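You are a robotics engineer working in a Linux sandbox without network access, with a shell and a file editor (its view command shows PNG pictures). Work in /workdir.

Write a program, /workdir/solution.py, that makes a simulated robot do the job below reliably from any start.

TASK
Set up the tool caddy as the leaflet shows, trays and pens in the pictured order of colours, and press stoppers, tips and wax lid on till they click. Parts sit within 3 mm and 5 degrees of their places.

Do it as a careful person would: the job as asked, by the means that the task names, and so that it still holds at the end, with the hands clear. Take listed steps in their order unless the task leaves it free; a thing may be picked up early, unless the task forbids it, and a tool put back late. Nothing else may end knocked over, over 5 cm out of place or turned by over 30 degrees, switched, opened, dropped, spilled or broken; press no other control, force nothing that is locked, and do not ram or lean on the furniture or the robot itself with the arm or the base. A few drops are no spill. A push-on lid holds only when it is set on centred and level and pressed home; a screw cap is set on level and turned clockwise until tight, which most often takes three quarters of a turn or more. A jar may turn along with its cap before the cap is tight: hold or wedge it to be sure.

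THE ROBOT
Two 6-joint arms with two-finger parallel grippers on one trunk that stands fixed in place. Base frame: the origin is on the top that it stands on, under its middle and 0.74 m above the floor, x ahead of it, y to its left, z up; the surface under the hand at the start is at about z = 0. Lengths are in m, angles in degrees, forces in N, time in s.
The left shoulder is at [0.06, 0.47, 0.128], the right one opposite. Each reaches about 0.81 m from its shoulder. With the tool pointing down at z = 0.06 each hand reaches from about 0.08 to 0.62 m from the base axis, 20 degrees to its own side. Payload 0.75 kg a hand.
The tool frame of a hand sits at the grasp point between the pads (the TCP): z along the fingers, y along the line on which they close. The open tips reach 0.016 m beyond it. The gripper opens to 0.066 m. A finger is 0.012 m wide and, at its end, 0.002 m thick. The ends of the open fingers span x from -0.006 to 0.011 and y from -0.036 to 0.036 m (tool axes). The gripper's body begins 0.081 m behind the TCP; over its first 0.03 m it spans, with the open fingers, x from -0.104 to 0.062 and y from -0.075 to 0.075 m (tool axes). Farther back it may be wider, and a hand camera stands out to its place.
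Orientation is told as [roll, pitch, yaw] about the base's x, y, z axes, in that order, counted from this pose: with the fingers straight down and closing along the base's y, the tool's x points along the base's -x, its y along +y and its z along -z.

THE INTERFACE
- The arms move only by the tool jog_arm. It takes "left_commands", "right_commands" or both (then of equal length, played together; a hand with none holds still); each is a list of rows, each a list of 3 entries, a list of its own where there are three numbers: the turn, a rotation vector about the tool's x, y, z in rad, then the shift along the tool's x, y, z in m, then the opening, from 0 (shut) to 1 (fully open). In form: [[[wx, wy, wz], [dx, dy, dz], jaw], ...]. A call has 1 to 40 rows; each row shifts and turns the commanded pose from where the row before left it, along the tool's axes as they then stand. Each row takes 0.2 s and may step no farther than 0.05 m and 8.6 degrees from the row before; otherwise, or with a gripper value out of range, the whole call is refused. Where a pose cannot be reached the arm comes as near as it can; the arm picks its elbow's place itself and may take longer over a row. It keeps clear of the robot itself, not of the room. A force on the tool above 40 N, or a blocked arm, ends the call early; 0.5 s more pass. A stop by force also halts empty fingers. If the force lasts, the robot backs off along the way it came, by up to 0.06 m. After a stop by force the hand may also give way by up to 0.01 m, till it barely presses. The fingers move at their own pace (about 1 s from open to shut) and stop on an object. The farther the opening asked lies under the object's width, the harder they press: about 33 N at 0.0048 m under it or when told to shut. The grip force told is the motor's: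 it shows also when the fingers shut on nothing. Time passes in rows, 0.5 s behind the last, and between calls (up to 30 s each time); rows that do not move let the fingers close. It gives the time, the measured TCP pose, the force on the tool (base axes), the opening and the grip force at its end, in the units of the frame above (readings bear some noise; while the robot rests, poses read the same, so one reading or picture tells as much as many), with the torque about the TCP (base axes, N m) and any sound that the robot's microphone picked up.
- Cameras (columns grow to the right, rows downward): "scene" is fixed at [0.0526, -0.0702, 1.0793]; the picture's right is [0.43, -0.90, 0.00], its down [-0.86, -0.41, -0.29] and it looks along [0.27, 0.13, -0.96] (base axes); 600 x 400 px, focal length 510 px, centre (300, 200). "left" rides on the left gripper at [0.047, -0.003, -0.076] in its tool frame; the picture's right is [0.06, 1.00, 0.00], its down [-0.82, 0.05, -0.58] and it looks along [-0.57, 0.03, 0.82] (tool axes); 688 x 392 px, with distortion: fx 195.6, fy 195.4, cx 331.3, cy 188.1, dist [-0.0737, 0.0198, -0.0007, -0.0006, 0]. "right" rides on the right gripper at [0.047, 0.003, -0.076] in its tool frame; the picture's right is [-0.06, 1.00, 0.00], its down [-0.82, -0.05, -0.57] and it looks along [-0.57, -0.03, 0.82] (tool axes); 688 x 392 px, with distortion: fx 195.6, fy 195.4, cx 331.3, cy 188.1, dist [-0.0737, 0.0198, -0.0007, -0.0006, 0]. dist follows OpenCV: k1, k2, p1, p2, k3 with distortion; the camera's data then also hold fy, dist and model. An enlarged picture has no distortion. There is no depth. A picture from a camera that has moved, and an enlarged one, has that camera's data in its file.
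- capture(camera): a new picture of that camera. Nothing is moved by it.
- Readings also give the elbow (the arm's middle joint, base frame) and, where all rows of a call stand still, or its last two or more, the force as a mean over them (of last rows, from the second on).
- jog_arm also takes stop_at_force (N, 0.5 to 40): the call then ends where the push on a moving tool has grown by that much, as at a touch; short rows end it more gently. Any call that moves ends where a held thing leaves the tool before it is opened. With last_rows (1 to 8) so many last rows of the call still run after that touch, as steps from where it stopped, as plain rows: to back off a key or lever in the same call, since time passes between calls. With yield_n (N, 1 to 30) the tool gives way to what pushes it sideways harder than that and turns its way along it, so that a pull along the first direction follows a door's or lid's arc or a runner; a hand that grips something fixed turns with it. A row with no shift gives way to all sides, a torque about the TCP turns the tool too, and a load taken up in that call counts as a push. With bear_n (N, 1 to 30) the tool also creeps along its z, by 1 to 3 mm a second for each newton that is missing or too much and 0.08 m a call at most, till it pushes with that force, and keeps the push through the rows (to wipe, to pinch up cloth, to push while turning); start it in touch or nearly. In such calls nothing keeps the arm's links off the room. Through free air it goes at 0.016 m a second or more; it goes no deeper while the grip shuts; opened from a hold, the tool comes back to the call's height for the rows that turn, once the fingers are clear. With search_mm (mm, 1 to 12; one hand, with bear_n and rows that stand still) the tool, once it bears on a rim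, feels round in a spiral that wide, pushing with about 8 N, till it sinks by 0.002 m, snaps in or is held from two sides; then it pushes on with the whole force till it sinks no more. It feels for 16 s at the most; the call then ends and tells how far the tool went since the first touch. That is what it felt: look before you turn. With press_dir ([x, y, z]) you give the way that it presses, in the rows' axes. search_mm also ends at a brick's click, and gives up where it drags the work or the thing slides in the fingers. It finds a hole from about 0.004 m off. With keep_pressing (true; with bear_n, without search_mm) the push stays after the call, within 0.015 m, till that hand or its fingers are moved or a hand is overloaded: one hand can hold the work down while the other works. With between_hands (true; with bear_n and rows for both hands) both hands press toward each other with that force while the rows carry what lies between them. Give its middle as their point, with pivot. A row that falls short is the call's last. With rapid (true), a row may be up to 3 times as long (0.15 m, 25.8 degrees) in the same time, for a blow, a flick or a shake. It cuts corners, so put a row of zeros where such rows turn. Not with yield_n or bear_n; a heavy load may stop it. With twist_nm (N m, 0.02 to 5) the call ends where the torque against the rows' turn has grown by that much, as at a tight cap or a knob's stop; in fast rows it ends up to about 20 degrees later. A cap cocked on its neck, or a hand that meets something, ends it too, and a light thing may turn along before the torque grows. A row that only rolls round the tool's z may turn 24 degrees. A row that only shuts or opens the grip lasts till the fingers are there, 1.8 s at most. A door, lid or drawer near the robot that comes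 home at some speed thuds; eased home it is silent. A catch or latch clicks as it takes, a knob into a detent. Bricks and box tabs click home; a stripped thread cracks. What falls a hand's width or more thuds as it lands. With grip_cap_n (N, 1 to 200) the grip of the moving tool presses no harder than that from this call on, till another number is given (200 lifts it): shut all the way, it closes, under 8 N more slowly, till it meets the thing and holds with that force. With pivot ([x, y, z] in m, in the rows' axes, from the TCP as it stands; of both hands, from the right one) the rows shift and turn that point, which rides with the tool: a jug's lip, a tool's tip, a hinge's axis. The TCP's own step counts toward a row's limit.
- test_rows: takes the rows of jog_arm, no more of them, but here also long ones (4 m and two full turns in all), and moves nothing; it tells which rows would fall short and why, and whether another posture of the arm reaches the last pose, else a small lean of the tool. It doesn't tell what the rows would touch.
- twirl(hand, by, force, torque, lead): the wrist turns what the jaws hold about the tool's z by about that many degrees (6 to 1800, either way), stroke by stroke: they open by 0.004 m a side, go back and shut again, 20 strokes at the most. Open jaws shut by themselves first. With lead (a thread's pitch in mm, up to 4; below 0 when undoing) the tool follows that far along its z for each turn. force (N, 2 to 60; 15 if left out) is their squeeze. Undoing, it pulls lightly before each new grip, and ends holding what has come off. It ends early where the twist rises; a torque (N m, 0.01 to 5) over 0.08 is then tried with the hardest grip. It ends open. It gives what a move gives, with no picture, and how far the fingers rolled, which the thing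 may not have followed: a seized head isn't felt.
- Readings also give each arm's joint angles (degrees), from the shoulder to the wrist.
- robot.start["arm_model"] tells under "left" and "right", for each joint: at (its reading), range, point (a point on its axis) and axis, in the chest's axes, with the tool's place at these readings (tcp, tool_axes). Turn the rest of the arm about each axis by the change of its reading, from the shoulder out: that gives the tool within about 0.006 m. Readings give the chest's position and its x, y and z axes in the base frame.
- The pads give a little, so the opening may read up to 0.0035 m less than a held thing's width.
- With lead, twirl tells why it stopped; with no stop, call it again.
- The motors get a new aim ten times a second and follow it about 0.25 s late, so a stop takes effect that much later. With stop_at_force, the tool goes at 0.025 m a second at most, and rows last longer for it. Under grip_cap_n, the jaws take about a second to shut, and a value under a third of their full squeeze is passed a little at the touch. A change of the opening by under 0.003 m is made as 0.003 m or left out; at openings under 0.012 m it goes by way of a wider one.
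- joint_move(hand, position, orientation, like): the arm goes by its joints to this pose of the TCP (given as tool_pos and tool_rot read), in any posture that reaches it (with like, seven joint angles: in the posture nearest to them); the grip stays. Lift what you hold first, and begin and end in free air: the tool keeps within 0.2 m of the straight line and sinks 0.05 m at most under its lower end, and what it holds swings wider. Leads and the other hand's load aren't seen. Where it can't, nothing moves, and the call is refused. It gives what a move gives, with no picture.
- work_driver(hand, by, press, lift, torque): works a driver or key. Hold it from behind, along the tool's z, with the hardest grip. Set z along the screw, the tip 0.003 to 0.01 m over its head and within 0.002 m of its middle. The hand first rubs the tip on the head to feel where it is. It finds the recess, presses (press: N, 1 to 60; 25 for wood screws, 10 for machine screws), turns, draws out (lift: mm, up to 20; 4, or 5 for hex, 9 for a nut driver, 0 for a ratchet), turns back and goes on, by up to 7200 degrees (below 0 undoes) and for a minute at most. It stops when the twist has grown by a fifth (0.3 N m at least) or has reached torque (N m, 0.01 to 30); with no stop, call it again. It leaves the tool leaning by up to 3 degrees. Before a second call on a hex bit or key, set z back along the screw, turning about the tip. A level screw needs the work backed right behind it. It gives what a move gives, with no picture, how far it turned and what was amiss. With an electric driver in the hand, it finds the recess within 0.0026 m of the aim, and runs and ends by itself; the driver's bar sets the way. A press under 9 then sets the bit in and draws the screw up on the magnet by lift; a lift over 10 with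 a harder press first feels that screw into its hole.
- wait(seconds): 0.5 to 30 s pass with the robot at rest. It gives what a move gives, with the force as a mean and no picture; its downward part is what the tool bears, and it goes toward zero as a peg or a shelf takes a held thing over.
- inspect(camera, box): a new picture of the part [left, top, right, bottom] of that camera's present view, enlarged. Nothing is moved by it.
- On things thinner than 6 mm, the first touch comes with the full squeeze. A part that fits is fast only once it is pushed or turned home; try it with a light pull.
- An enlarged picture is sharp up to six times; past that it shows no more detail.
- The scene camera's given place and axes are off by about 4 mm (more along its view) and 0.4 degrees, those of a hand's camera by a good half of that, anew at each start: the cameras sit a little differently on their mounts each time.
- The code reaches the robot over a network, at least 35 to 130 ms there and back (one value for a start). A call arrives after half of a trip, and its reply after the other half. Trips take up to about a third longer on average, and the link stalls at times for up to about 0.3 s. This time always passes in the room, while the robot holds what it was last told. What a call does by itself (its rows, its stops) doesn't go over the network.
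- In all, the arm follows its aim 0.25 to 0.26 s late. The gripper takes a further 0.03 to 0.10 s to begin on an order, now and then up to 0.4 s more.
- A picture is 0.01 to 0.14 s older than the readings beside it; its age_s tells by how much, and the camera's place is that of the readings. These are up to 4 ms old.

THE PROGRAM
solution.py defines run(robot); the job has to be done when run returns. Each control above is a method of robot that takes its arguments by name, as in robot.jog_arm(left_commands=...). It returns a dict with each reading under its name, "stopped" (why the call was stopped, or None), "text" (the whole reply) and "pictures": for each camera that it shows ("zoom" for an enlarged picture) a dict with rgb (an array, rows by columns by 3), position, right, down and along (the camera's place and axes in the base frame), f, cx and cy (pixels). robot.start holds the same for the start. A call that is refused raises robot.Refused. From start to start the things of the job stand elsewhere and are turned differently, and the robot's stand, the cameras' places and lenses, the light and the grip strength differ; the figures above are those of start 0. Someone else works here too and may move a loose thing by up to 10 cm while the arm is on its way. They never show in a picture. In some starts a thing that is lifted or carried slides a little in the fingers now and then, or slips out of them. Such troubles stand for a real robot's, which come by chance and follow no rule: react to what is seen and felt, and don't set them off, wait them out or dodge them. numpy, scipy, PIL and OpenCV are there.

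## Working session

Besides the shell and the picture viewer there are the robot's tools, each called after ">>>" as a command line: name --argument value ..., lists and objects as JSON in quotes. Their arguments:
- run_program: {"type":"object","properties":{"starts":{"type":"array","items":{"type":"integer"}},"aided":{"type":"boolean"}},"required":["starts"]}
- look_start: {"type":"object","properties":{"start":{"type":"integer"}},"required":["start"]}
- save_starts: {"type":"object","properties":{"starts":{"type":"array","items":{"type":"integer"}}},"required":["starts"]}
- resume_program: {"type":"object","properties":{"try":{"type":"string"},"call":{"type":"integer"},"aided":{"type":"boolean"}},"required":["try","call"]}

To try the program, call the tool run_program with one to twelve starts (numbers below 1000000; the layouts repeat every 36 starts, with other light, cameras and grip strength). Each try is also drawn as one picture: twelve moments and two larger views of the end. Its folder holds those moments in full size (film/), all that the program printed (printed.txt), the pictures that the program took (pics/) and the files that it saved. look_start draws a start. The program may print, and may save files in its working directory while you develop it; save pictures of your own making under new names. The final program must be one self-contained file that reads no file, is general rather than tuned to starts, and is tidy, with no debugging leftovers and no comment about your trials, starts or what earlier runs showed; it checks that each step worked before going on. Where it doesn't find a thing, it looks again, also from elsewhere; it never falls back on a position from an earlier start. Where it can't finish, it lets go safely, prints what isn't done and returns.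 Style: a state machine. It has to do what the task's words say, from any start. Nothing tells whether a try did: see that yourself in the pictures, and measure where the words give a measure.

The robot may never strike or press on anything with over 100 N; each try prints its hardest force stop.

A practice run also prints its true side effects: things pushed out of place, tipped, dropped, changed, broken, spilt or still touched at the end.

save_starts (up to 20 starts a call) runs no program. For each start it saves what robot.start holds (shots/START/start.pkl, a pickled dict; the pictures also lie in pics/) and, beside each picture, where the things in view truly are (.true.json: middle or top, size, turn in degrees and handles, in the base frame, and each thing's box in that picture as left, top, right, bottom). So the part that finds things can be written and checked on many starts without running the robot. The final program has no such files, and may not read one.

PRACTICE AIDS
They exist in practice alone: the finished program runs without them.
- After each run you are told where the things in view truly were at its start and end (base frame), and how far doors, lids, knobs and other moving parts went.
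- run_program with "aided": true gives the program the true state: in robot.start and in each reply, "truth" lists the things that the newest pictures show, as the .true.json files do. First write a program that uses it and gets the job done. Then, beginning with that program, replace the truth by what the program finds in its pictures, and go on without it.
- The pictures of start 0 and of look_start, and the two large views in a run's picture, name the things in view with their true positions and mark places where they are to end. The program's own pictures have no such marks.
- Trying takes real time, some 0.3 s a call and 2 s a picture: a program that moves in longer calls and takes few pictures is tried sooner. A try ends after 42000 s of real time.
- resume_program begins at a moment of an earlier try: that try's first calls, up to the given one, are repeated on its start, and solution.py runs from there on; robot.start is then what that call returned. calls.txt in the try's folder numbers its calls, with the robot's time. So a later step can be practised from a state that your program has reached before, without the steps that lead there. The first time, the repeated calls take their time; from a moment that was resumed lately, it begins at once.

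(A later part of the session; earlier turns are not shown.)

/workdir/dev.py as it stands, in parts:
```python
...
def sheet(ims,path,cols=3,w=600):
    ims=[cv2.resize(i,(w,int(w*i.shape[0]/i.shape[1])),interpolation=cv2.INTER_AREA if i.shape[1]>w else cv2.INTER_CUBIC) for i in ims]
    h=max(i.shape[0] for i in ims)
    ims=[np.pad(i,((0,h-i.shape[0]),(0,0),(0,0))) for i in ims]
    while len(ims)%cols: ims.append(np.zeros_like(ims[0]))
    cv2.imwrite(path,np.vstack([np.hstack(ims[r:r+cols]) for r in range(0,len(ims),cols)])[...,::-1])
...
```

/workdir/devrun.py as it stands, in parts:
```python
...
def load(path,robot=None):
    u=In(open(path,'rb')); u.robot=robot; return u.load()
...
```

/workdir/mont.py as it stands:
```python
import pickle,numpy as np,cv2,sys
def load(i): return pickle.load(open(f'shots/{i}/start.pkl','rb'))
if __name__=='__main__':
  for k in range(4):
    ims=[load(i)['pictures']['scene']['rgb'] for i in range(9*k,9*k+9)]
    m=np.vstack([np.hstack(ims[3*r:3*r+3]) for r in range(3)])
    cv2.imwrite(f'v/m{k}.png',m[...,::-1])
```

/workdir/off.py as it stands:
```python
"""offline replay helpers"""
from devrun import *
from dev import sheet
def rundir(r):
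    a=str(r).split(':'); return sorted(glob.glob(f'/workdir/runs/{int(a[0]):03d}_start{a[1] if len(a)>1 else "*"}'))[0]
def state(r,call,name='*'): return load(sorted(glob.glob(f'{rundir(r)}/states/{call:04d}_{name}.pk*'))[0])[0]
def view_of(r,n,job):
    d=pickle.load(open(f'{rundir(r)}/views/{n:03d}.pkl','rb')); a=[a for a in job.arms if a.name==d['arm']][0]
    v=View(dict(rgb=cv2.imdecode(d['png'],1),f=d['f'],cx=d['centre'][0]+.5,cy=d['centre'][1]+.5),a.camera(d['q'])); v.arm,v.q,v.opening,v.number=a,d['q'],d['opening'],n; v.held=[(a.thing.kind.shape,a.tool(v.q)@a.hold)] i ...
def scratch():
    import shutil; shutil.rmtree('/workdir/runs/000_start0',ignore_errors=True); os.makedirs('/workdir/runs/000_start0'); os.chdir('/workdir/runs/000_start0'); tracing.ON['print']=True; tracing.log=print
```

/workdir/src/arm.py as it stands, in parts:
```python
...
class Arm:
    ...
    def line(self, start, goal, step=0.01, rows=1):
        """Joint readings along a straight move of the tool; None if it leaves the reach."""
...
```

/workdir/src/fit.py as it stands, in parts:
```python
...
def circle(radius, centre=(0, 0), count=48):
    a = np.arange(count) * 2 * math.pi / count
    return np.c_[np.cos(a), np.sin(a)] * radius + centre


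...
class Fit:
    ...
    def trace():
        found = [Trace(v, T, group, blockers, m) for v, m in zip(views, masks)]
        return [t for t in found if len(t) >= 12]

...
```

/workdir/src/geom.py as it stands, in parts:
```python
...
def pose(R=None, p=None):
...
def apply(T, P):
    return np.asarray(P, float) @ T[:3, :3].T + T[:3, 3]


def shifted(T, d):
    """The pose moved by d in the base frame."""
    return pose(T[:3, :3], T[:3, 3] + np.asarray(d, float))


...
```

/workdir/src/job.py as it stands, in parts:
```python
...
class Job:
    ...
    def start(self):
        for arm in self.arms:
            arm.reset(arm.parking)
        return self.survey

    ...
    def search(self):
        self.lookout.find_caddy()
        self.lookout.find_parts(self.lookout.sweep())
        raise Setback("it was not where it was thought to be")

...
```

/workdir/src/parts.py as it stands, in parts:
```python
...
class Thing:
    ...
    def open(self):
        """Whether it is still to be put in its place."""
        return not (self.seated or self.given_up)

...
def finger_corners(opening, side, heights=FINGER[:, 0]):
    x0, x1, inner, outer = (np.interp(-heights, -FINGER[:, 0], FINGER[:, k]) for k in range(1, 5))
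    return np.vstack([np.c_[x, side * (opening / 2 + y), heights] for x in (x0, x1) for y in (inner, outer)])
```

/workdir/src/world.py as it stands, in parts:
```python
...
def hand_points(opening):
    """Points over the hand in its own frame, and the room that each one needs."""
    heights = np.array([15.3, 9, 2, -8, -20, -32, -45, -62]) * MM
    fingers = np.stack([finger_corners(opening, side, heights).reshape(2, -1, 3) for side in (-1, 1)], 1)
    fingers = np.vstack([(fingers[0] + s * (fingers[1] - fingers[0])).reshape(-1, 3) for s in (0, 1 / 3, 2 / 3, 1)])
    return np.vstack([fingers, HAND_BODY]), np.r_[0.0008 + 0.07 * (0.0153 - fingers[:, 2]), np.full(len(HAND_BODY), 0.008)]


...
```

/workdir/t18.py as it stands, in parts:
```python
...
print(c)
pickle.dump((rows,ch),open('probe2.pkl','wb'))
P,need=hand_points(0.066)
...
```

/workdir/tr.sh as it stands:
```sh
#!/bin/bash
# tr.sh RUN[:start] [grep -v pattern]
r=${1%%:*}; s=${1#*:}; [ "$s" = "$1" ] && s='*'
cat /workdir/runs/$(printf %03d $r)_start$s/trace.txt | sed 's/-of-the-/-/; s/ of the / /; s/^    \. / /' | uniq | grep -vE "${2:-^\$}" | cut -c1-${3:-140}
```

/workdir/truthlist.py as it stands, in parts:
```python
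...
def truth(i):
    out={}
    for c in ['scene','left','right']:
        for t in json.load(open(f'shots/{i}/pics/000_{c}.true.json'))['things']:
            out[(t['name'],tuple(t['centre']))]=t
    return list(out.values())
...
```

View /workdir/v/a.png

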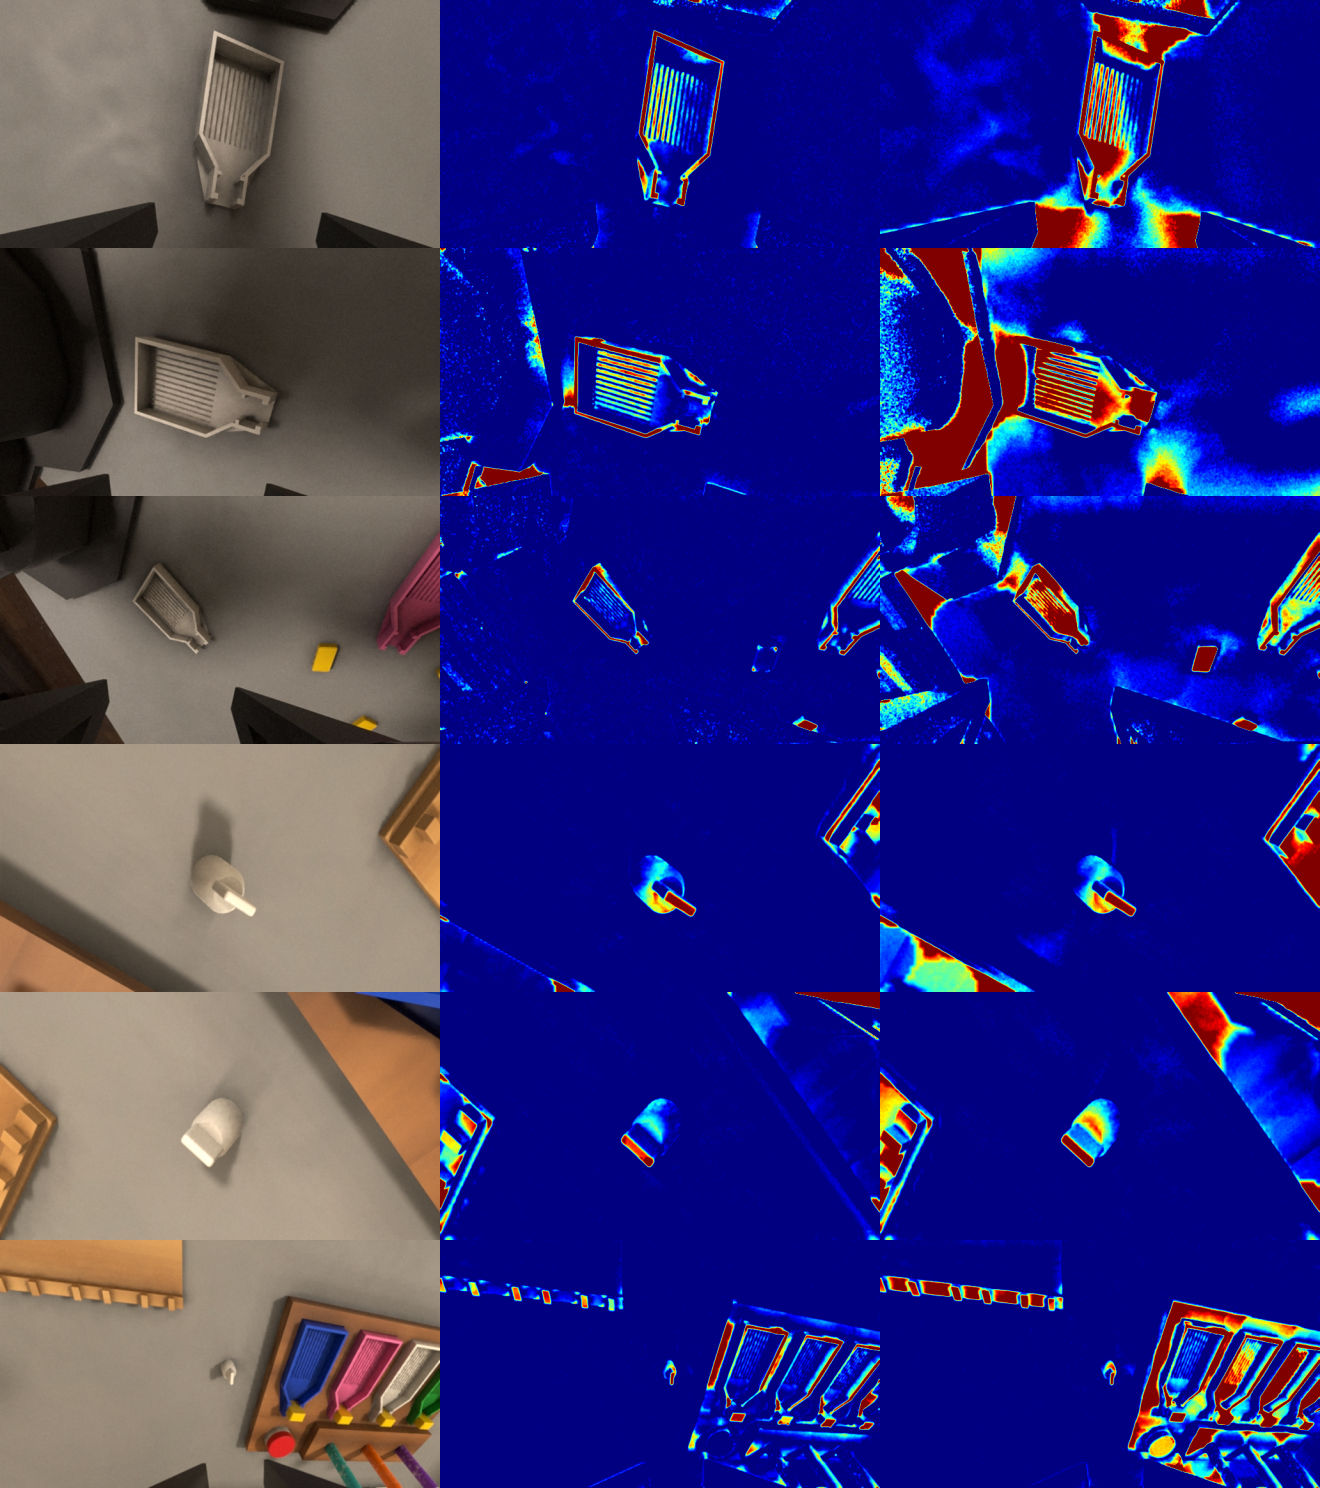

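```bash
cd /workdir && cat > t19.py <<'E'
from off import *
rows,ch=pickle.load(open('probe2.pkl','rb'))
P,need=hand_points(0.066)
def plot(xy,c,xr,yr,title):
    im=np.full((480,480,3),255,np.uint8); c=np.asarray(c); cc=cv2.applyColorMap(((c-c.min())/(np.ptp(c)+1e-9)*255).astype(np.uint8)[:,None],cv2.COLORMAP_JET)[:,0,::-1]
    f=lambda p:(int((p[0]-xr[0])/(xr[1]-xr[0])*480),int(480-(p[1]-yr[0])/(yr[1]-yr[0])*480))
    for g in np.arange(-0.3,0.6,0.05): cv2.line(im,f((g,-1)),f((g,1)),(200,200,200)); cv2.line(im,f((-1,g)),f((1,g)),(200,200,200))
    for p,k in zip(xy,cc): cv2.circle(im,f(p),2,tuple(int(x) for x in k),-1)
    cv2.putText(im,f'{title} {c.min():.3f}..{c.max():.3f}',(4,14),0,0.45,(0,0,0)); return im
ims=[]
for k,mast in enumerate((False,True)):
    D=[]
    for name,m,T in rows:
        if m!=mast: continue
        cen=np.zeros(3) if mast else ch[name].shoulder*[1,1,0]
        W=apply(T,P)-cen; r=np.hypot(W[:,0],W[:,1])
        rr=r if mast else np.hypot(r,np.maximum(W[:,2]-0.13,0))
        i=rr.argmin(); D.append((r[i],W[i,2],*P[i],T[2,3],rr[i]))
    D=np.array(D); j=np.random.normal(0,.002,(len(D),2))
    ims+=[plot(D[:,:2],D[:,4],(0,0.2),(0,0.45),'r,z; c=tool z'),plot(D[:,2:4]+j,D[:,6],(-.12,.12),(-.12,.12),'x,y; c=r'),plot(D[:,[2,4]]+j,D[:,6],(-.12,.12),(-.22,.02),'x,z')]
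sheet(ims,'v/a.png',3,440)
E
python3 t19.py
```

```text
(no output)
```

View /workdir/v/a.png

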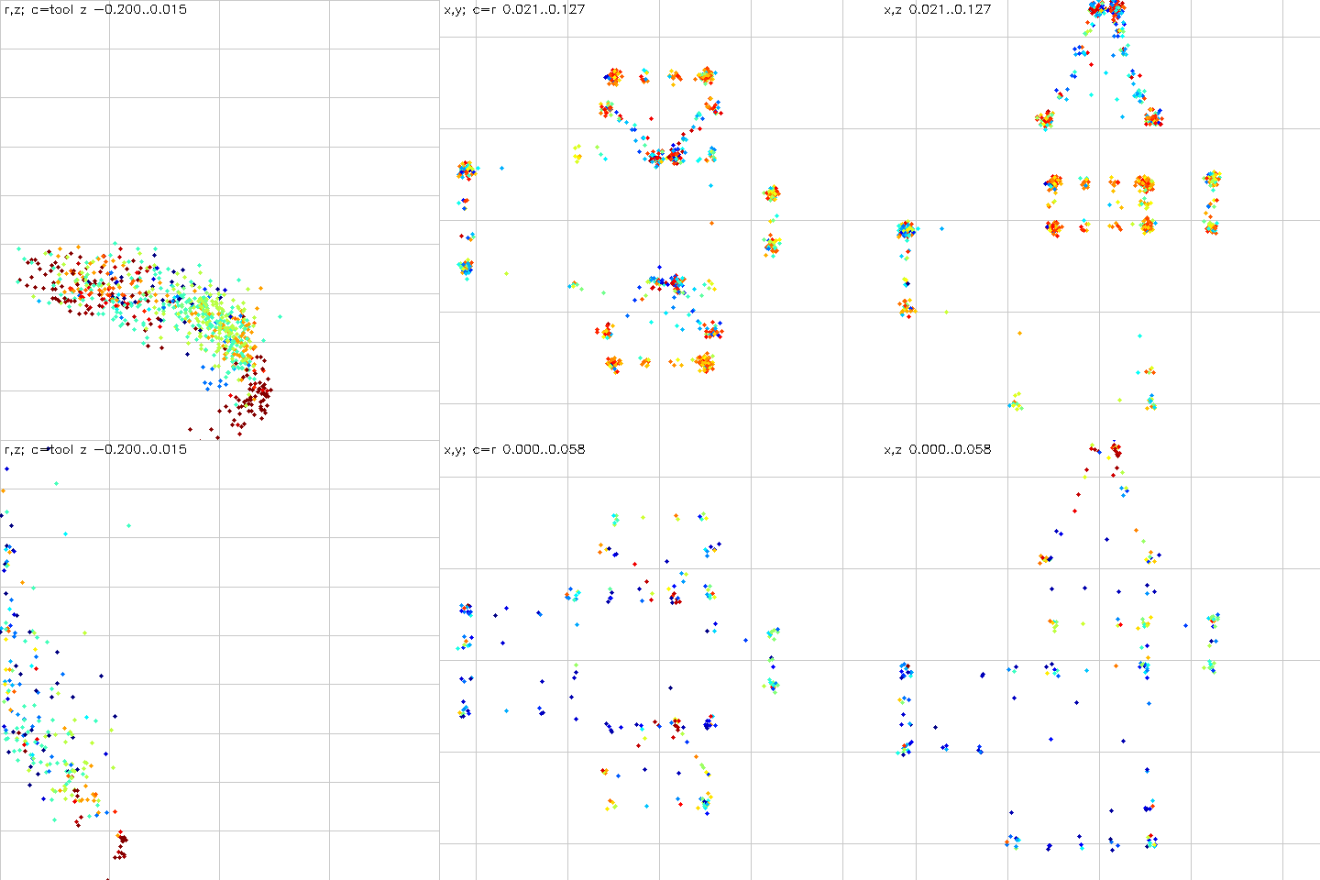

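```bash
cd /workdir && cat > t20.py <<'E'
from off import *
from scipy.optimize import least_squares
rows,ch=pickle.load(open('probe2.pkl','rb'))
P,need=hand_points(0.066)
Ts=np.array([shifted(T,-ch[n].shoulder*[1,1,0]) for n,m,T in rows if not m])
W=np.einsum('nij,kj->nki',Ts[:,:3,:3],P)+Ts[:,None,:3,3]
r=np.hypot(W[...,0],W[...,1])
for z0 in (0.04,0.06,0.07,0.08,0.09,0.1,0.12):
    d=np.hypot(r,np.maximum(W[...,2]-z0,0)).min(1)
    print(z0,np.percentile(d,[1,10,50,90,99,100])*1000)
# spheres
def model(x):
    z0=x[0]; S=x[1:].reshape(-1,4); S=np.vstack([S,S*[1,-1,1,1]])
    W=np.einsum('nij,kj->nki',Ts[:,:3,:3],S[:,:3])+Ts[:,None,:3,3]
    return np.hypot(np.hypot(W[...,0],W[...,1]),np.maximum(W[...,2]-z0,0))-S[:,3]
x0=np.r_[0.08,np.array([(0.003,0.03,0.01,0.11),(0,0.045,-0.045,0.13),(0,0.05,-0.09,0.135),(0.045,0.005,-0.09,0.13),(-0.08,0.005,-0.125,0.13),(0,0.005,-0.18,0.14)]).ravel()]
s=least_squares(lambda x:model(x).min(1),x0,loss='soft_l1',f_scale=0.003)
print(s.x[0],s.x[1:].reshape(-1,4)*1000, np.percentile(s.fun,[1,10,25,50,75,90,99,100])*1000, np.bincount(model(s.x).argmin(1)%6))
res=s.fun
for lo,hi in ((0,.06),(.06,.12),(.12,.2),(.2,.4)):
    k=(Ts[:,2,3]>lo)&(Ts[:,2,3]<=hi); print(lo,k.sum(),np.percentile(res[k],[1,10,50,90,99])*1000)
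E
python3 t20.py
```

```text
0.04 [ 88.6432  98.0577 115.8896 125.6067 150.377  165.5454]
0.06 [ 77.2024  85.3832 108.934  119.3774 132.3068 152.284 ]
0.07 [ 70.2213  78.4086 105.8868 117.1739 123.5578 146.2293]
0.08 [ 62.8762  72.8768 103.0138 114.7497 121.405  140.6257]
0.09 [ 56.3184  68.1584  99.8052 113.6011 121.1642 135.5292]
0.1 [ 49.1466  62.9611  97.4973 113.2445 121.1641 130.999 ]
0.12 [ 35.0325  53.908   93.6514 112.6167 121.0882 127.5742]
0.04445059964983995 [[   1.2611   31.9531  -12.2379  134.9367]
 [  -0.3455   37.2222  -52.7776  148.88  ]
 [  -3.3208   44.0638  -88.7462  153.3285]
 [ 119.4746    6.1696  -88.7149   68.0971]
 [-116.1648   18.5549 -124.2053  112.0587]
 [ -11.9763   43.1183 -223.2388   81.6117]] [-25.0788 -12.6847  -5.6684   0.1396   4.9662  10.762   33.0611  48.9194] [344 235 134  20  53]
0 510 [-15.7907  -8.1777   0.185    7.2318  13.9966]
0.06 122 [-27.9938 -23.6604  -2.2364   7.6519  13.9698]
0.12 147 [-22.5841 -17.4165   3.9456  27.0877  39.3056]
0.2 7 [23.2099 24.1003 28.7883 33.9917 37.4877]
```

```bash
cd /workdir && cat truthlist.py | head -20; python3 - <<'E'
import pickle,json,glob,numpy as np
for s in range(36):
    st=pickle.load(open(f'shots/{s}/start.pkl','rb'))
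    sh=[st['arm_model'][n]['point'][1] for n in ('left','right')]
    th={}
    for f in glob.glob(f'shots/{s}/pics/*.true.json')+glob.glob(f'shots/{s}/*.true.json'):
        d=json.load(open(f)); d=d if isinstance(d,list) else d.get('things',d)
        for t in d:
            m=t.get('middle') or t.get('top'); th[(t['name'],tuple(m))]=m
    P=np.array(list(th.values())); c=[m for (n,_),m in th.items() if 'caddy' in n][0]
    S=np.array(sh)
    near=np.linalg.norm(P[:,None,:2]-S[None,:,:2],axis=2).min(1)
    print(s,len(P),'sh %.2f %.2f'%(sh[0][0],sh[0][1]),'caddy %.2f %.2f'%tuple(c[:2]),'x %.2f..%.2f y %.2f..%.2f'%(P[:,0].min(),P[:,0].max(),P[:,1].min(),P[:,1].max()),'dy %.2f %.2f'%(P[:,1].min()-c[1],P[:,1].max()-c[1]),'shoulder r %.2f..%.2f'%(near.min(),near.max()))
E
```

```text
import json,glob,numpy as np
from mont import load
def truth(i):
    out={}
    for c in ['scene','left','right']:
        for t in json.load(open(f'shots/{i}/pics/000_{c}.true.json'))['things']:
            out[(t['name'],tuple(t['centre']))]=t
    return list(out.values())
if __name__=='__main__':
  names={}
  for i in range(36):
    T=truth(i); d=load(i)
    c=[t for t in T if t['name']=='tool caddy'][0]
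    p=[t for t in T if t['name']=='resin pen']
    print(i,len(T),'caddy',c['centre'],c['yaw'],'pen',p[0]['centre'] if p else None,p[0]['yaw'] if p else None,'cam',d['pictures']['scene']['position'],d['pictures']['scene']['f'],d['arm_model']['left']['point'][1],d['arm_model']['right']['point'][1])
    for t in T: names.setdefault(t['name'],[]).append(t)
  for n,l in names.items():
    C=np.array([t['centre'] for t in l]);print(n,len(l),C.min(0),C.max(0),set(tuple(t['size']) for t in l),set(t['tilt'] for t in l), set(k for t in l for k in t))Traceback (most recent call last):
  File "<stdin>", line 9, in <module>
TypeError: 'NoneType' object is not iterable
```

View /workdir/runs/028_start5/film.png

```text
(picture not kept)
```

```bash
cd /workdir && python3 - <<'E'
import numpy as np
from truthlist import *
for s in range(36):
    T=truth(s); d=load(s); S=np.array([d['arm_model'][n]['point'][1] for n in ('left','right')])
    P=np.array([t['centre'] for t in T]); c=[t['centre'] for t in T if 'caddy' in t['name']][0]
    near=np.linalg.norm(P[:,None,:2]-S[None,:,:2],axis=2).min(1)
    print(s,len(P),'sh %.2f %.2f'%(S[0][0],S[0][1]),'cad %.2f %.2f'%tuple(c[:2]),'x %.2f..%.2f y %.2f..%.2f'%(P[:,0].min(),P[:,0].max(),P[:,1].min(),P[:,1].max()),'dy %.2f %.2f'%(P[:,1].min()-c[1],P[:,1].max()-c[1]),'r %.2f..%.2f'%(near.min(),near.max()))
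E
grep -h "leaflet 0" runs/02[5-8]*/trace.txt | uniq
```

```text
0 16 sh 0.06 0.47 cad 0.33 0.01 x 0.12..0.55 y -0.44..0.41 dy -0.45 0.40 r 0.20..0.54
1 16 sh 0.06 0.47 cad 0.38 -0.06 x 0.13..0.45 y -0.43..0.37 dy -0.37 0.42 r 0.18..0.52
2 16 sh 0.06 0.47 cad 0.35 -0.03 x 0.17..0.63 y -0.36..0.43 dy -0.34 0.45 r 0.21..0.62
3 16 sh 0.06 0.47 cad 0.23 -0.00 x 0.22..0.65 y -0.42..0.44 dy -0.41 0.44 r 0.18..0.67
4 16 sh 0.06 0.47 cad 0.31 -0.06 x 0.16..0.55 y -0.41..0.42 dy -0.35 0.48 r 0.17..0.51
5 16 sh 0.06 0.47 cad 0.24 0.20 x 0.03..0.47 y -0.17..0.70 dy -0.37 0.51 r 0.17..0.52
6 16 sh 0.06 0.47 cad 0.31 0.04 x 0.09..0.49 y -0.35..0.37 dy -0.39 0.33 r 0.18..0.50
7 16 sh 0.06 0.47 cad 0.26 0.09 x 0.20..0.59 y -0.24..0.55 dy -0.32 0.46 r 0.20..0.63
8 16 sh 0.06 0.47 cad 0.28 0.03 x 0.08..0.47 y -0.35..0.41 dy -0.38 0.38 r 0.18..0.57
9 16 sh 0.06 0.47 cad 0.25 -0.07 x 0.19..0.49 y -0.40..0.41 dy -0.33 0.47 r 0.19..0.57
10 16 sh 0.06 0.47 cad 0.36 -0.00 x 0.16..0.52 y -0.40..0.46 dy -0.39 0.47 r 0.20..0.56
11 16 sh 0.06 0.47 cad 0.33 0.08 x 0.07..0.60 y -0.31..0.48 dy -0.39 0.40 r 0.16..0.56
12 16 sh 0.06 0.47 cad 0.34 -0.01 x 0.15..0.55 y -0.48..0.33 dy -0.47 0.34 r 0.18..0.57
13 16 sh 0.06 0.47 cad 0.33 -0.04 x 0.12..0.57 y -0.38..0.31 dy -0.33 0.35 r 0.19..0.55
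14 16 sh 0.06 0.47 cad 0.28 0.03 x 0.08..0.45 y -0.40..0.48 dy -0.43 0.45 r 0.21..0.57
15 16 sh 0.06 0.47 cad 0.35 0.02 x 0.08..0.53 y -0.35..0.49 dy -0.37 0.47 r 0.22..0.54
16 16 sh 0.06 0.47 cad 0.34 -0.04 x 0.13..0.51 y -0.35..0.46 dy -0.30 0.50 r 0.20..0.51
17 16 sh 0.06 0.47 cad 0.20 -0.04 x 0.20..0.60 y -0.42..0.35 dy -0.38 0.38 r 0.26..0.59
18 16 sh 0.06 0.47 cad 0.30 -0.05 x 0.15..0.50 y -0.38..0.34 dy -0.33 0.39 r 0.19..0.57
19 16 sh 0.06 0.47 cad 0.33 -0.02 x 0.14..0.54 y -0.43..0.44 dy -0.41 0.46 r 0.27..0.52
20 16 sh 0.06 0.47 cad 0.33 -0.02 x 0.07..0.47 y -0.48..0.40 dy -0.46 0.42 r 0.19..0.61
21 16 sh 0.06 0.47 cad 0.23 -0.03 x 0.08..0.54 y -0.41..0.35 dy -0.38 0.38 r 0.23..0.50
22 16 sh 0.06 0.47 cad 0.34 -0.02 x 0.10..0.51 y -0.38..0.36 dy -0.35 0.38 r 0.17..0.53
23 16 sh 0.06 0.47 cad 0.33 0.08 x 0.12..0.51 y -0.29..0.54 dy -0.37 0.45 r 0.17..0.58
24 16 sh 0.06 0.47 cad 0.33 -0.02 x 0.14..0.50 y -0.41..0.41 dy -0.39 0.43 r 0.17..0.55
25 16 sh 0.06 0.47 cad 0.27 -0.00 x 0.14..0.49 y -0.39..0.40 dy -0.39 0.40 r 0.17..0.52
26 16 sh 0.06 0.47 cad 0.33 -0.02 x 0.18..0.62 y -0.43..0.43 dy -0.41 0.46 r 0.17..0.58
27 16 sh 0.06 0.47 cad 0.33 -0.02 x 0.17..0.56 y -0.43..0.39 dy -0.41 0.41 r 0.22..0.52
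28 16 sh 0.06 0.47 cad 0.27 -0.00 x 0.04..0.48 y -0.41..0.45 dy -0.40 0.45 r 0.20..0.56
29 16 sh 0.06 0.47 cad 0.31 0.01 x 0.18..0.54 y -0.38..0.38 dy -0.39 0.37 r 0.17..0.59
30 16 sh 0.06 0.47 cad 0.37 -0.03 x 0.12..0.57 y -0.39..0.40 dy -0.36 0.43 r 0.22..0.55
31 16 sh 0.06 0.47 cad 0.40 0.01 x 0.15..0.55 y -0.39..0.44 dy -0.40 0.43 r 0.18..0.57
32 16 sh 0.06 0.47 cad 0.33 0.03 x 0.13..0.60 y -0.34..0.37 dy -0.37 0.34 r 0.16..0.59
33 16 sh 0.06 0.47 cad 0.33 -0.02 x 0.15..0.53 y -0.42..0.42 dy -0.40 0.45 r 0.19..0.59
34 16 sh 0.06 0.47 cad 0.33 -0.01 x 0.13..0.51 y -0.44..0.40 dy -0.43 0.42 r 0.25..0.53
35 16 sh 0.06 0.47 cad 0.33 -0.02 x 0.10..0.55 y -0.42..0.37 dy -0.40 0.39 r 0.26..0.54
    . leaflet 0.68 [517.2 -9.0 1.4]
    . leaflet 0.68 [514.7 -9.1 4.0]
    . leaflet 0.57 [527.5 -39.0 1.4]
    . leaflet 0.59 [526.5 -42.0 1.4]
    . leaflet 0.61 [525.5 -105.0 6.6]
    . leaflet 0.61 [525.6 -108.0 6.6]
    . leaflet 0.68 [509.0 -72.0 6.6]
    . leaflet 0.69 [511.5 -72.0 4.0]
    . leaflet 0.69 [460.5 234.0 6.6]
    . leaflet 0.68 [461.6 237.0 6.6]
    . leaflet 0.69 [496.1 99.1 6.6]
```

```bash
cd /workdir && ./tr.sh 28:6 | sed -n '/locate stopper green/,/locate stopper white/p' | cut -c1-120 | head -120
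```

```text
[182 t=322 cpu=40] locate stopper green tray
 examine stopper green tray 71 2.17/0.16 1.95/0.15
 fit 071_examine-stopper-green-tray 0.96 [-2.5 1.3 0.2][-0.0 0.4 0.2]
[184 t=326 cpu=40] plan 
 plan left True 16.20 [-0.7 -0.0 -0.7] [0.7 0.0 -0.7]
[184 t=326 cpu=40] pick 
 fit 072_lying-stopper-green-tray 0.94 [-0.7 -0.4 -0.4][-0.5 0.3 0.0]
 settle [0.2 1.0 -0.0]
 settle [1.2 -0.2 0.5]
 settle [2.0 -0.9 0.4]
 settle [-2.5 -0.3 -0.2]
 width 15.10 27.50
 fit 073_held-stopper-green-tray 0.94 [-0.0 -0.4 0.3][0.0 -0.2 0.5]
[194 t=343 cpu=41] carry 
[195 t=350 cpu=41] align 
 fit 074_held-stopper-green-tray 0.93 [-0.0 0.1 0.2][-0.0 0.1 0.0]
 fit 075_caddy 0.90 [-0.0 -0.8 -0.0][-0.4 -0.1 0.1]
 fit 076_caddy 0.81 [0.2 0.1 0.3][0.0 -0.3 0.1]
 fit 076_host-green-tray 0.94 [-0.1 -0.3 -0.3][-0.3 0.2 0.0]
[198 t=350 cpu=41] insert stopper green tray
 settle [-0.4 -0.2 -0.4]
 miss [-0.2 0.5 13.5] [0.0 0.2 0.1] force [0.8 -1.0 4.0]
 miss [-0.4 0.5 2.6] [-0.1 0.2 0.4] force [1.4 0.9 3.8]
[202 t=356 cpu=41] press 
 miss [-0.4 0.5 2.6] [-0.1 0.2 0.4] force [1.4 0.9 3.8]
 miss [-0.3 0.4 2.3] [0.1 -0.1 -0.3] force [-3.5 5.4 7.6]
 miss [-0.2 0.2 2.1] [-0.1 -0.1 -0.1] force [1.5 0.8 14.7]
 miss [-0.1 0.1 2.0] [-0.0 -0.1 -0.0] force [-1.4 9.3 20.8]
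 miss [0.1 -0.0 2.1] [-0.0 -0.1 -0.0] force [-3.1 8.0 21.9]
 miss [0.1 -0.0 2.1] [-0.1 -0.3 -0.1] force [-1.3 2.6 23.1]
 miss [0.1 0.1 2.1] [-0.1 -0.3 -0.1] force [0.1 -0.9 23.4]
 miss [0.1 0.0 1.9] [-0.2 -0.1 0.1] force [-0.0 0.2 28.0]
 miss [-0.0 0.1 1.9] [-0.1 0.1 0.2] force [-2.3 -1.4 33.8]
[212 t=371 cpu=41] align 
 fit 077_held-stopper-green-tray 0.92 [-0.0 0.1 0.1][0.1 0.1 0.1]
 fit 078_caddy 0.89 [-0.1 -0.3 -0.5][-0.1 0.3 -0.1]
 fit 079_caddy 0.81 [0.4 -0.1 -0.4][0.1 -0.3 0.0]
 fit 079_host-green-tray 0.95 [-0.1 -0.1 0.6][-0.2 0.4 0.1]
[215 t=371 cpu=41] insert stopper green tray
 settle [0.3 -0.1 -0.4]
 miss [0.0 0.6 11.9] [-0.0 -0.1 -0.1] force [0.5 -1.6 3.4]
 miss [-0.1 0.0 2.8] [-0.1 0.0 -0.2] force [0.9 0.0 3.0]
[219 t=378 cpu=41] press 
 miss [-0.1 0.0 2.8] [-0.1 0.0 -0.2] force [0.9 0.0 3.0]
 miss [-0.1 -0.0 2.3] [-0.2 -0.3 -0.2] force [0.8 3.2 9.6]
 miss [0.1 0.0 1.9] [-0.1 -0.2 -0.0] force [-2.1 9.8 15.2]
 miss [0.1 0.0 1.9] [-0.1 -0.3 -0.2] force [-3.6 6.2 16.3]
 miss [0.1 0.0 1.8] [-0.1 -0.3 -0.2] force [-0.8 4.5 17.8]
 miss [0.1 0.0 1.8] [-0.1 -0.3 -0.2] force [-1.1 5.9 22.7]
 miss [0.1 0.0 1.8] [-0.1 -0.2 -0.1] force [0.1 3.5 25.9]
 miss [0.1 0.0 1.6] [-0.1 -0.2 0.0] force [-0.0 5.6 31.6]
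 miss [0.2 -0.1 1.7] [-0.2 -0.4 -0.1] force [-2.4 0.6 33.5]
[229 t=392 cpu=41] align 
 fit 080_held-stopper-green-tray 0.92 [-0.0 0.1 -0.0][0.2 0.1 0.0]
 fit 081_caddy 0.89 [-0.7 -0.2 0.6][-0.1 0.3 0.0]
 fit 082_caddy 0.83 [0.4 -0.2 -0.6][0.1 -0.3 -0.1]
 fit 082_host-green-tray 0.95 [-0.1 -0.2 0.7][-0.4 0.3 -0.1]
[232 t=392 cpu=41] insert stopper green tray
 settle [0.2 -0.4 -0.3]
 miss [0.4 -0.2 13.5] [-0.1 -0.1 -0.0] force [1.4 4.3 7.2]
 miss [1.8 -1.9 12.2] [-1.0 -0.4 -0.0] force [-2.6 12.9 18.8]
[236 t=398 cpu=41] press 
 miss [1.8 -1.9 12.2] [-1.0 -0.4 -0.0] force [-2.6 12.9 18.8]
 miss [-0.4 0.6 9.2] [0.3 -0.2 -0.1] force [0.7 -0.9 -2.8]
 miss [-0.9 1.1 5.3] [0.4 0.2 -0.0] force [3.1 -5.2 4.7]
 miss [-1.2 1.4 2.1] [0.3 0.1 0.0] force [-0.2 2.5 15.1]
 miss [-1.0 1.2 1.9] [0.2 -0.1 -0.1] force [-5.2 10.0 21.3]
 miss [-0.8 1.0 2.0] [0.2 -0.2 -0.2] force [-6.6 7.8 23.4]
 miss [-0.8 1.0 1.9] [0.2 0.0 -0.1] force [-3.0 4.9 25.2]
 miss [-0.3 0.8 1.7] [0.2 -0.2 -0.1] force [-1.3 5.1 32.2]
 miss [-0.3 0.8 1.8] [0.1 -0.5 -0.3] force [-1.6 -0.6 31.3]
[246 t=414 cpu=42] align 
 fit 083_held-stopper-green-tray 0.93 [0.1 0.4 0.1][1.0 -0.2 0.2]
 fit 084_caddy 0.90 [-0.6 -0.6 0.9][-0.1 0.3 0.2]
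 fit 085_caddy 0.81 [-0.0 0.5 0.9][0.2 -0.2 0.2]
 fit 085_host-green-tray 0.93 [-0.0 0.5 -1.1][-0.3 0.3 0.2]
[249 t=414 cpu=42] insert stopper green tray
 settle [-0.7 0.1 -0.7]
 settle [0.1 -0.6 0.3]
 settle [-1.5 -0.1 -1.1]
 settle [0.3 0.8 -1.0]
 settle [0.5 -0.8 0.8]
 miss [-0.1 -0.3 13.1] [0.0 0.2 0.0] force [0.9 0.1 3.8]
 miss [-0.1 1.7 3.3] [0.3 -0.1 0.4] force [1.7 -1.1 3.2]
[257 t=425 cpu=42] press 
 miss [-0.1 1.7 3.3] [0.3 -0.1 0.4] force [1.7 -1.1 3.2]
 miss [0.6 0.7 2.4] [0.1 -0.1 -0.1] force [-3.4 3.6 6.5]
 miss [0.8 0.4 2.1] [0.0 -0.1 0.1] force [2.5 -1.2 10.7]
 miss [0.0 0.7 1.7] [-0.2 0.3 0.6] force [2.4 -1.7 16.5]
 miss [0.2 0.7 1.7] [0.0 -0.1 0.0] force [-2.4 3.8 19.9]
 miss [0.2 0.7 1.7] [0.0 -0.2 -0.1] force [-3.1 4.1 23.0]
 miss [0.3 0.5 1.6] [0.0 -0.3 -0.0] force [-0.0 2.0 24.9]
 miss [0.1 0.7 1.5] [0.1 -0.0 0.2] force [-1.8 2.5 28.4]
 miss [0.4 0.5 1.4] [0.1 -0.3 0.1] force [0.6 3.2 34.5]
    SETBACK stopper green tray it doesn't go home at press:223 call 267
[267 t=440 cpu=42] recover 
[267 t=440 cpu=42] replan 
 fit 086_held-stopper-green-tray 0.93 [0.1 -0.0 0.0][-0.0 -0.3 0.0]
[268 t=440 cpu=43] set_down 
 fit 087_held-stopper-green-tray 0.94 [0.0 -0.0 -0.2][-0.0 -0.0 -0.0]
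 settle [-2.4 -0.6 0.7]
 settle [-1.1 0.1 -1.1]
[276 t=460 cpu=43] choose 
[276 t=460 cpu=43] locate stopper green tray
 examine stopper green tray 88 2.00/0.06 1.88/0.07
 fit 088_examine-stopper-green-tray 0.87 [0.5 -0.4 0.4][0.0 -0.0 -0.2]
[278 t=463 cpu=44] plan 
 plan left True 16.20 [0.0 0.0 -1.0] [0.0 0.0 -1.0]
[278 t=463 cpu=44] pick 
 fit 089_lying-stopper-green-tray 0.93 [-0.4 0.3 -0.1][-0.0 0.1 0.1]
 settle [-0.5 -0.6 -0.9]
 settle [0.1 -0.0 -1.4]
 width 15.10 27.90
 fit 090_held-stopper-green-tray 0.91 [0.2 -0.0 -0.1][-0.1 0.2 0.1]
[286 t=476 cpu=44] carry 
[287 t=479 cpu=44] align 
 fit 091_held-stopper-green-tray 0.93 [0.0 0.1 0.1][0.1 -0.0 0.0]
 fit 092_caddy 0.89 [-0.3 -0.1 -1.1][-0.1 0.3 -0.3]
 fit 093_caddy 0.84 [0.0 0.3 0.6][0.3 0.0 -0.1]
 fit 093_host-green-tray 0.94 [0.3 0.6 -0.4][-0.9 0.0 0.0]
```

```bash
cd /workdir && cat > t21.py <<'E'
import glob,re,sys,numpy as np
seqs={'pick':[],'insert':[],'set_down':[]}
for f in sum([glob.glob(f'runs/{int(r):03d}_*/trace.txt') for r in sys.argv[1:]],[]):
    cur=None
    for l in open(f):
        if l.startswith('['):
            st=l.split()[3]; cur=[] if st in seqs else None
            if cur is not None: seqs[st].append(cur)
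        elif cur is not None:
            if '>> ' in l and 'reach' in l: cur.append(None)
            m=re.search(r'settle \[(.*)\]',l)
            if m: cur.append(np.array(m[1].split(),float))
for k,S in seqs.items():
    S=[s for s in S if s and all(x is not None for x in s) and np.abs(s).max()<8]
    n=lambda x:np.linalg.norm(x*[1,1,.5])
    print(k,len(S),'tries',np.bincount([len(s) for s in S]),'final',np.percentile([n(s[-1]) for s in S],[50,80,90,97,100]).round(1))
    for i in range(5):
        v=[n(s[i]) for s in S if len(s)>i]
        if v: print('   try',i,len(v),np.percentile(v,[20,50,80,100]).round(1))
E
python3 t21.py 25 26 27 28; cat > t22.py <<'E'
from off import *
job=state('28:6',198,'insert'); a=job.arm; T=job.aim()
print('pads in part',(inv(a.hold)@pose(None,FINGER_END))[:3,3]*1000,'planned',(job.grasp.G@pose(None,FINGER_END))[:3,3]*1000)
tool=T@inv(a.hold)
for s in (-1,1): print(apply(inv(job.world.caddy)@tool,finger_corners(0.0162,s,np.array([0.0153,0,-0.02])))*1000)
E
python3 t22.py | head -14
```

```text
pick 82 tries [ 0 35 16 12 19] final [0.6 0.8 0.9 1.9 3.2]
   try 0 82 [0.5 0.9 1.4 2.9]
   try 1 47 [0.7 1.  1.5 3.2]
   try 2 31 [0.7 1.  1.6 2.4]
   try 3 19 [0.4 0.8 1.8 3.2]
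insert 73 tries [ 0 24 14 13  7 15] final [0.7 0.9 1.  1.3 2.4]
   try 0 73 [0.7 1.1 1.7 3.5]
   try 1 49 [0.7 1.  1.6 2.7]
   try 2 35 [0.6 1.2 1.6 2.6]
   try 3 22 [0.6 1.  1.1 2.2]
   try 4 15 [0.7 1.  1.3 2.4]
set_down 17 tries [ 0 10  7] final [0.8 0.9 1.2 1.3 1.3]
   try 0 17 [0.5 0.9 1.6 2.5]
   try 1 7 [0.8 0.9 1.2 1.3]
pads in part [ 0.2021 -0.1208 17.8192] planned [ 0.0094  0.4836 20.4394]
[[-88.3994  13.8447  28.8088]
 [-86.8859  28.6131  35.7282]
 [-84.9074  47.9181  44.7731]
 [-86.7995  13.8456  28.8178]
 [-79.7381  28.6168  35.7684]
 [-70.5076  47.9257  44.8542]
 [-88.4353   6.7373  35.8432]
 [-86.9525  15.4061  48.7994]
 [-85.0142  26.7379  65.7357]
 [-86.8353   6.7381  35.8522]
 [-79.8047  15.4099  48.8397]
 [-70.6144  26.7455  65.8168]]
[[-104.1992   13.8363   28.7198]
```

```bash
cd /workdir && cat > t23.py <<'E'
import glob,pickle,numpy as np,sys
np.set_printoptions(precision=2,suppress=True,linewidth=200)
R=180/np.pi; rows=[]
for f in sum([glob.glob(f'runs/{int(r):03d}_*/moves.pkl') for r in sys.argv[1:]],[]):
    M=[]; fh=open(f,'rb')
    while True:
        try: M.append(pickle.load(fh))
        except EOFError: break
    for p,m in zip(M,M[1:]):
        name,start,goal,q,aim,bias,(sag,band),free=m
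        if not free or p[0]!=name or np.abs(goal-start).max()*R>0.9 or not p[7] or np.abs(p[2]-goal).max()>1e-5: continue
        lead0=p[4]-p[3]+p[6][0]-bias; lead1=aim-q+sag-bias
        for j in range(6):
            w=np.sign(goal[j]-start[j])
            rows.append((j,abs(goal[j]-start[j])*R,w*(q[j]-start[j])*R,w*lead0[j]*R,w*lead1[j]*R,band[j]*R))
A=np.array(rows)
for j in range(6):
    for nm,k in (('same',A[:,3]>0.6*A[:,5]),('mid',abs(A[:,3])<=0.6*A[:,5]),('rev',A[:,3]<-0.6*A[:,5])):
        B=A[k&(A[:,0]==j)&(A[:,1]>0.015)]
        if len(B): print(j,nm,len(B),'want',np.median(B[:,1]).round(2),'over',np.percentile(B[:,2]-B[:,1],[5,25,50,75,95]),'stuck %.2f'%(B[:,2]<0.02).mean(),'lead/band after',np.percentile(B[:,4]/B[:,5],[5,25,50,75,95]))
E
python3 t23.py 26 27 28
```

```text
0 same 88 want 0.07 over [-0.08 -0.03 -0.01  0.06  0.18] stuck 0.26 lead/band after [0.31 0.89 1.12 1.8  2.48]
0 mid 56 want 0.06 over [-0.19 -0.09 -0.04  0.01  0.11] stuck 0.55 lead/band after [-0.36 -0.03  0.65  1.48  2.33]
0 rev 31 want 0.05 over [-0.12 -0.06 -0.05 -0.01  0.15] stuck 0.61 lead/band after [-1.21 -0.54  0.57  1.36  1.83]
1 same 87 want 0.09 over [-0.12 -0.05  0.01  0.1   0.23] stuck 0.23 lead/band after [0.73 0.85 1.04 1.14 1.39]
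1 mid 5 want 0.31 over [-0.26 -0.19 -0.08  0.    0.03] stuck 0.20 lead/band after [0.88 0.9  0.97 1.05 1.14]
1 rev 95 want 0.1 over [-0.3  -0.1  -0.06 -0.01  0.13] stuck 0.52 lead/band after [-0.76  0.58  0.93  0.98  1.17]
2 same 76 want 0.13 over [-0.11 -0.03  0.08  0.2   0.48] stuck 0.12 lead/band after [0.36 0.75 1.12 1.4  1.66]
2 mid 49 want 0.3 over [-0.37 -0.17 -0.06  0.07  0.27] stuck 0.08 lead/band after [0.06 0.73 1.04 1.3  1.77]
2 rev 72 want 0.07 over [-0.19 -0.11 -0.02  0.11  0.38] stuck 0.44 lead/band after [-0.74 -0.45  0.42  0.94  1.26]
3 same 116 want 0.17 over [-0.3  -0.1   0.01  0.18  0.4 ] stuck 0.28 lead/band after [-0.54  0.6   1.67  2.76  4.51]
3 mid 58 want 0.15 over [-0.24 -0.11 -0.    0.13  0.25] stuck 0.29 lead/band after [-0.75  0.01  0.84  1.64  2.49]
3 rev 24 want 0.12 over [-0.23 -0.15  0.03  0.09  0.32] stuck 0.38 lead/band after [-1.23 -0.62  0.54  0.76  1.95]
4 same 92 want 0.16 over [-0.22 -0.05  0.05  0.25  0.44] stuck 0.22 lead/band after [-0.42  0.41  1.11  1.79  2.57]
4 mid 67 want 0.22 over [-0.31 -0.17 -0.07  0.15  0.42] stuck 0.24 lead/band after [-1.02  0.21  1.22  1.68  2.34]
4 rev 42 want 0.06 over [-0.24 -0.17 -0.02  0.13  0.32] stuck 0.38 lead/band after [-1.31 -0.45  0.35  1.05  1.86]
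5 same 125 want 0.22 over [-0.4  -0.18  0.02  0.22  0.48] stuck 0.24 lead/band after [-1.27  0.41  1.72  3.26  5.33]
5 mid 40 want 0.16 over [-0.3  -0.11  0.03  0.26  0.48] stuck 0.30 lead/band after [-2.5  -1.05  0.65  1.68  3.07]
5 rev 36 want 0.08 over [-0.3  -0.12 -0.04  0.06  0.53] stuck 0.58 lead/band after [-2.91 -0.54  0.17  1.27  3.02]
```

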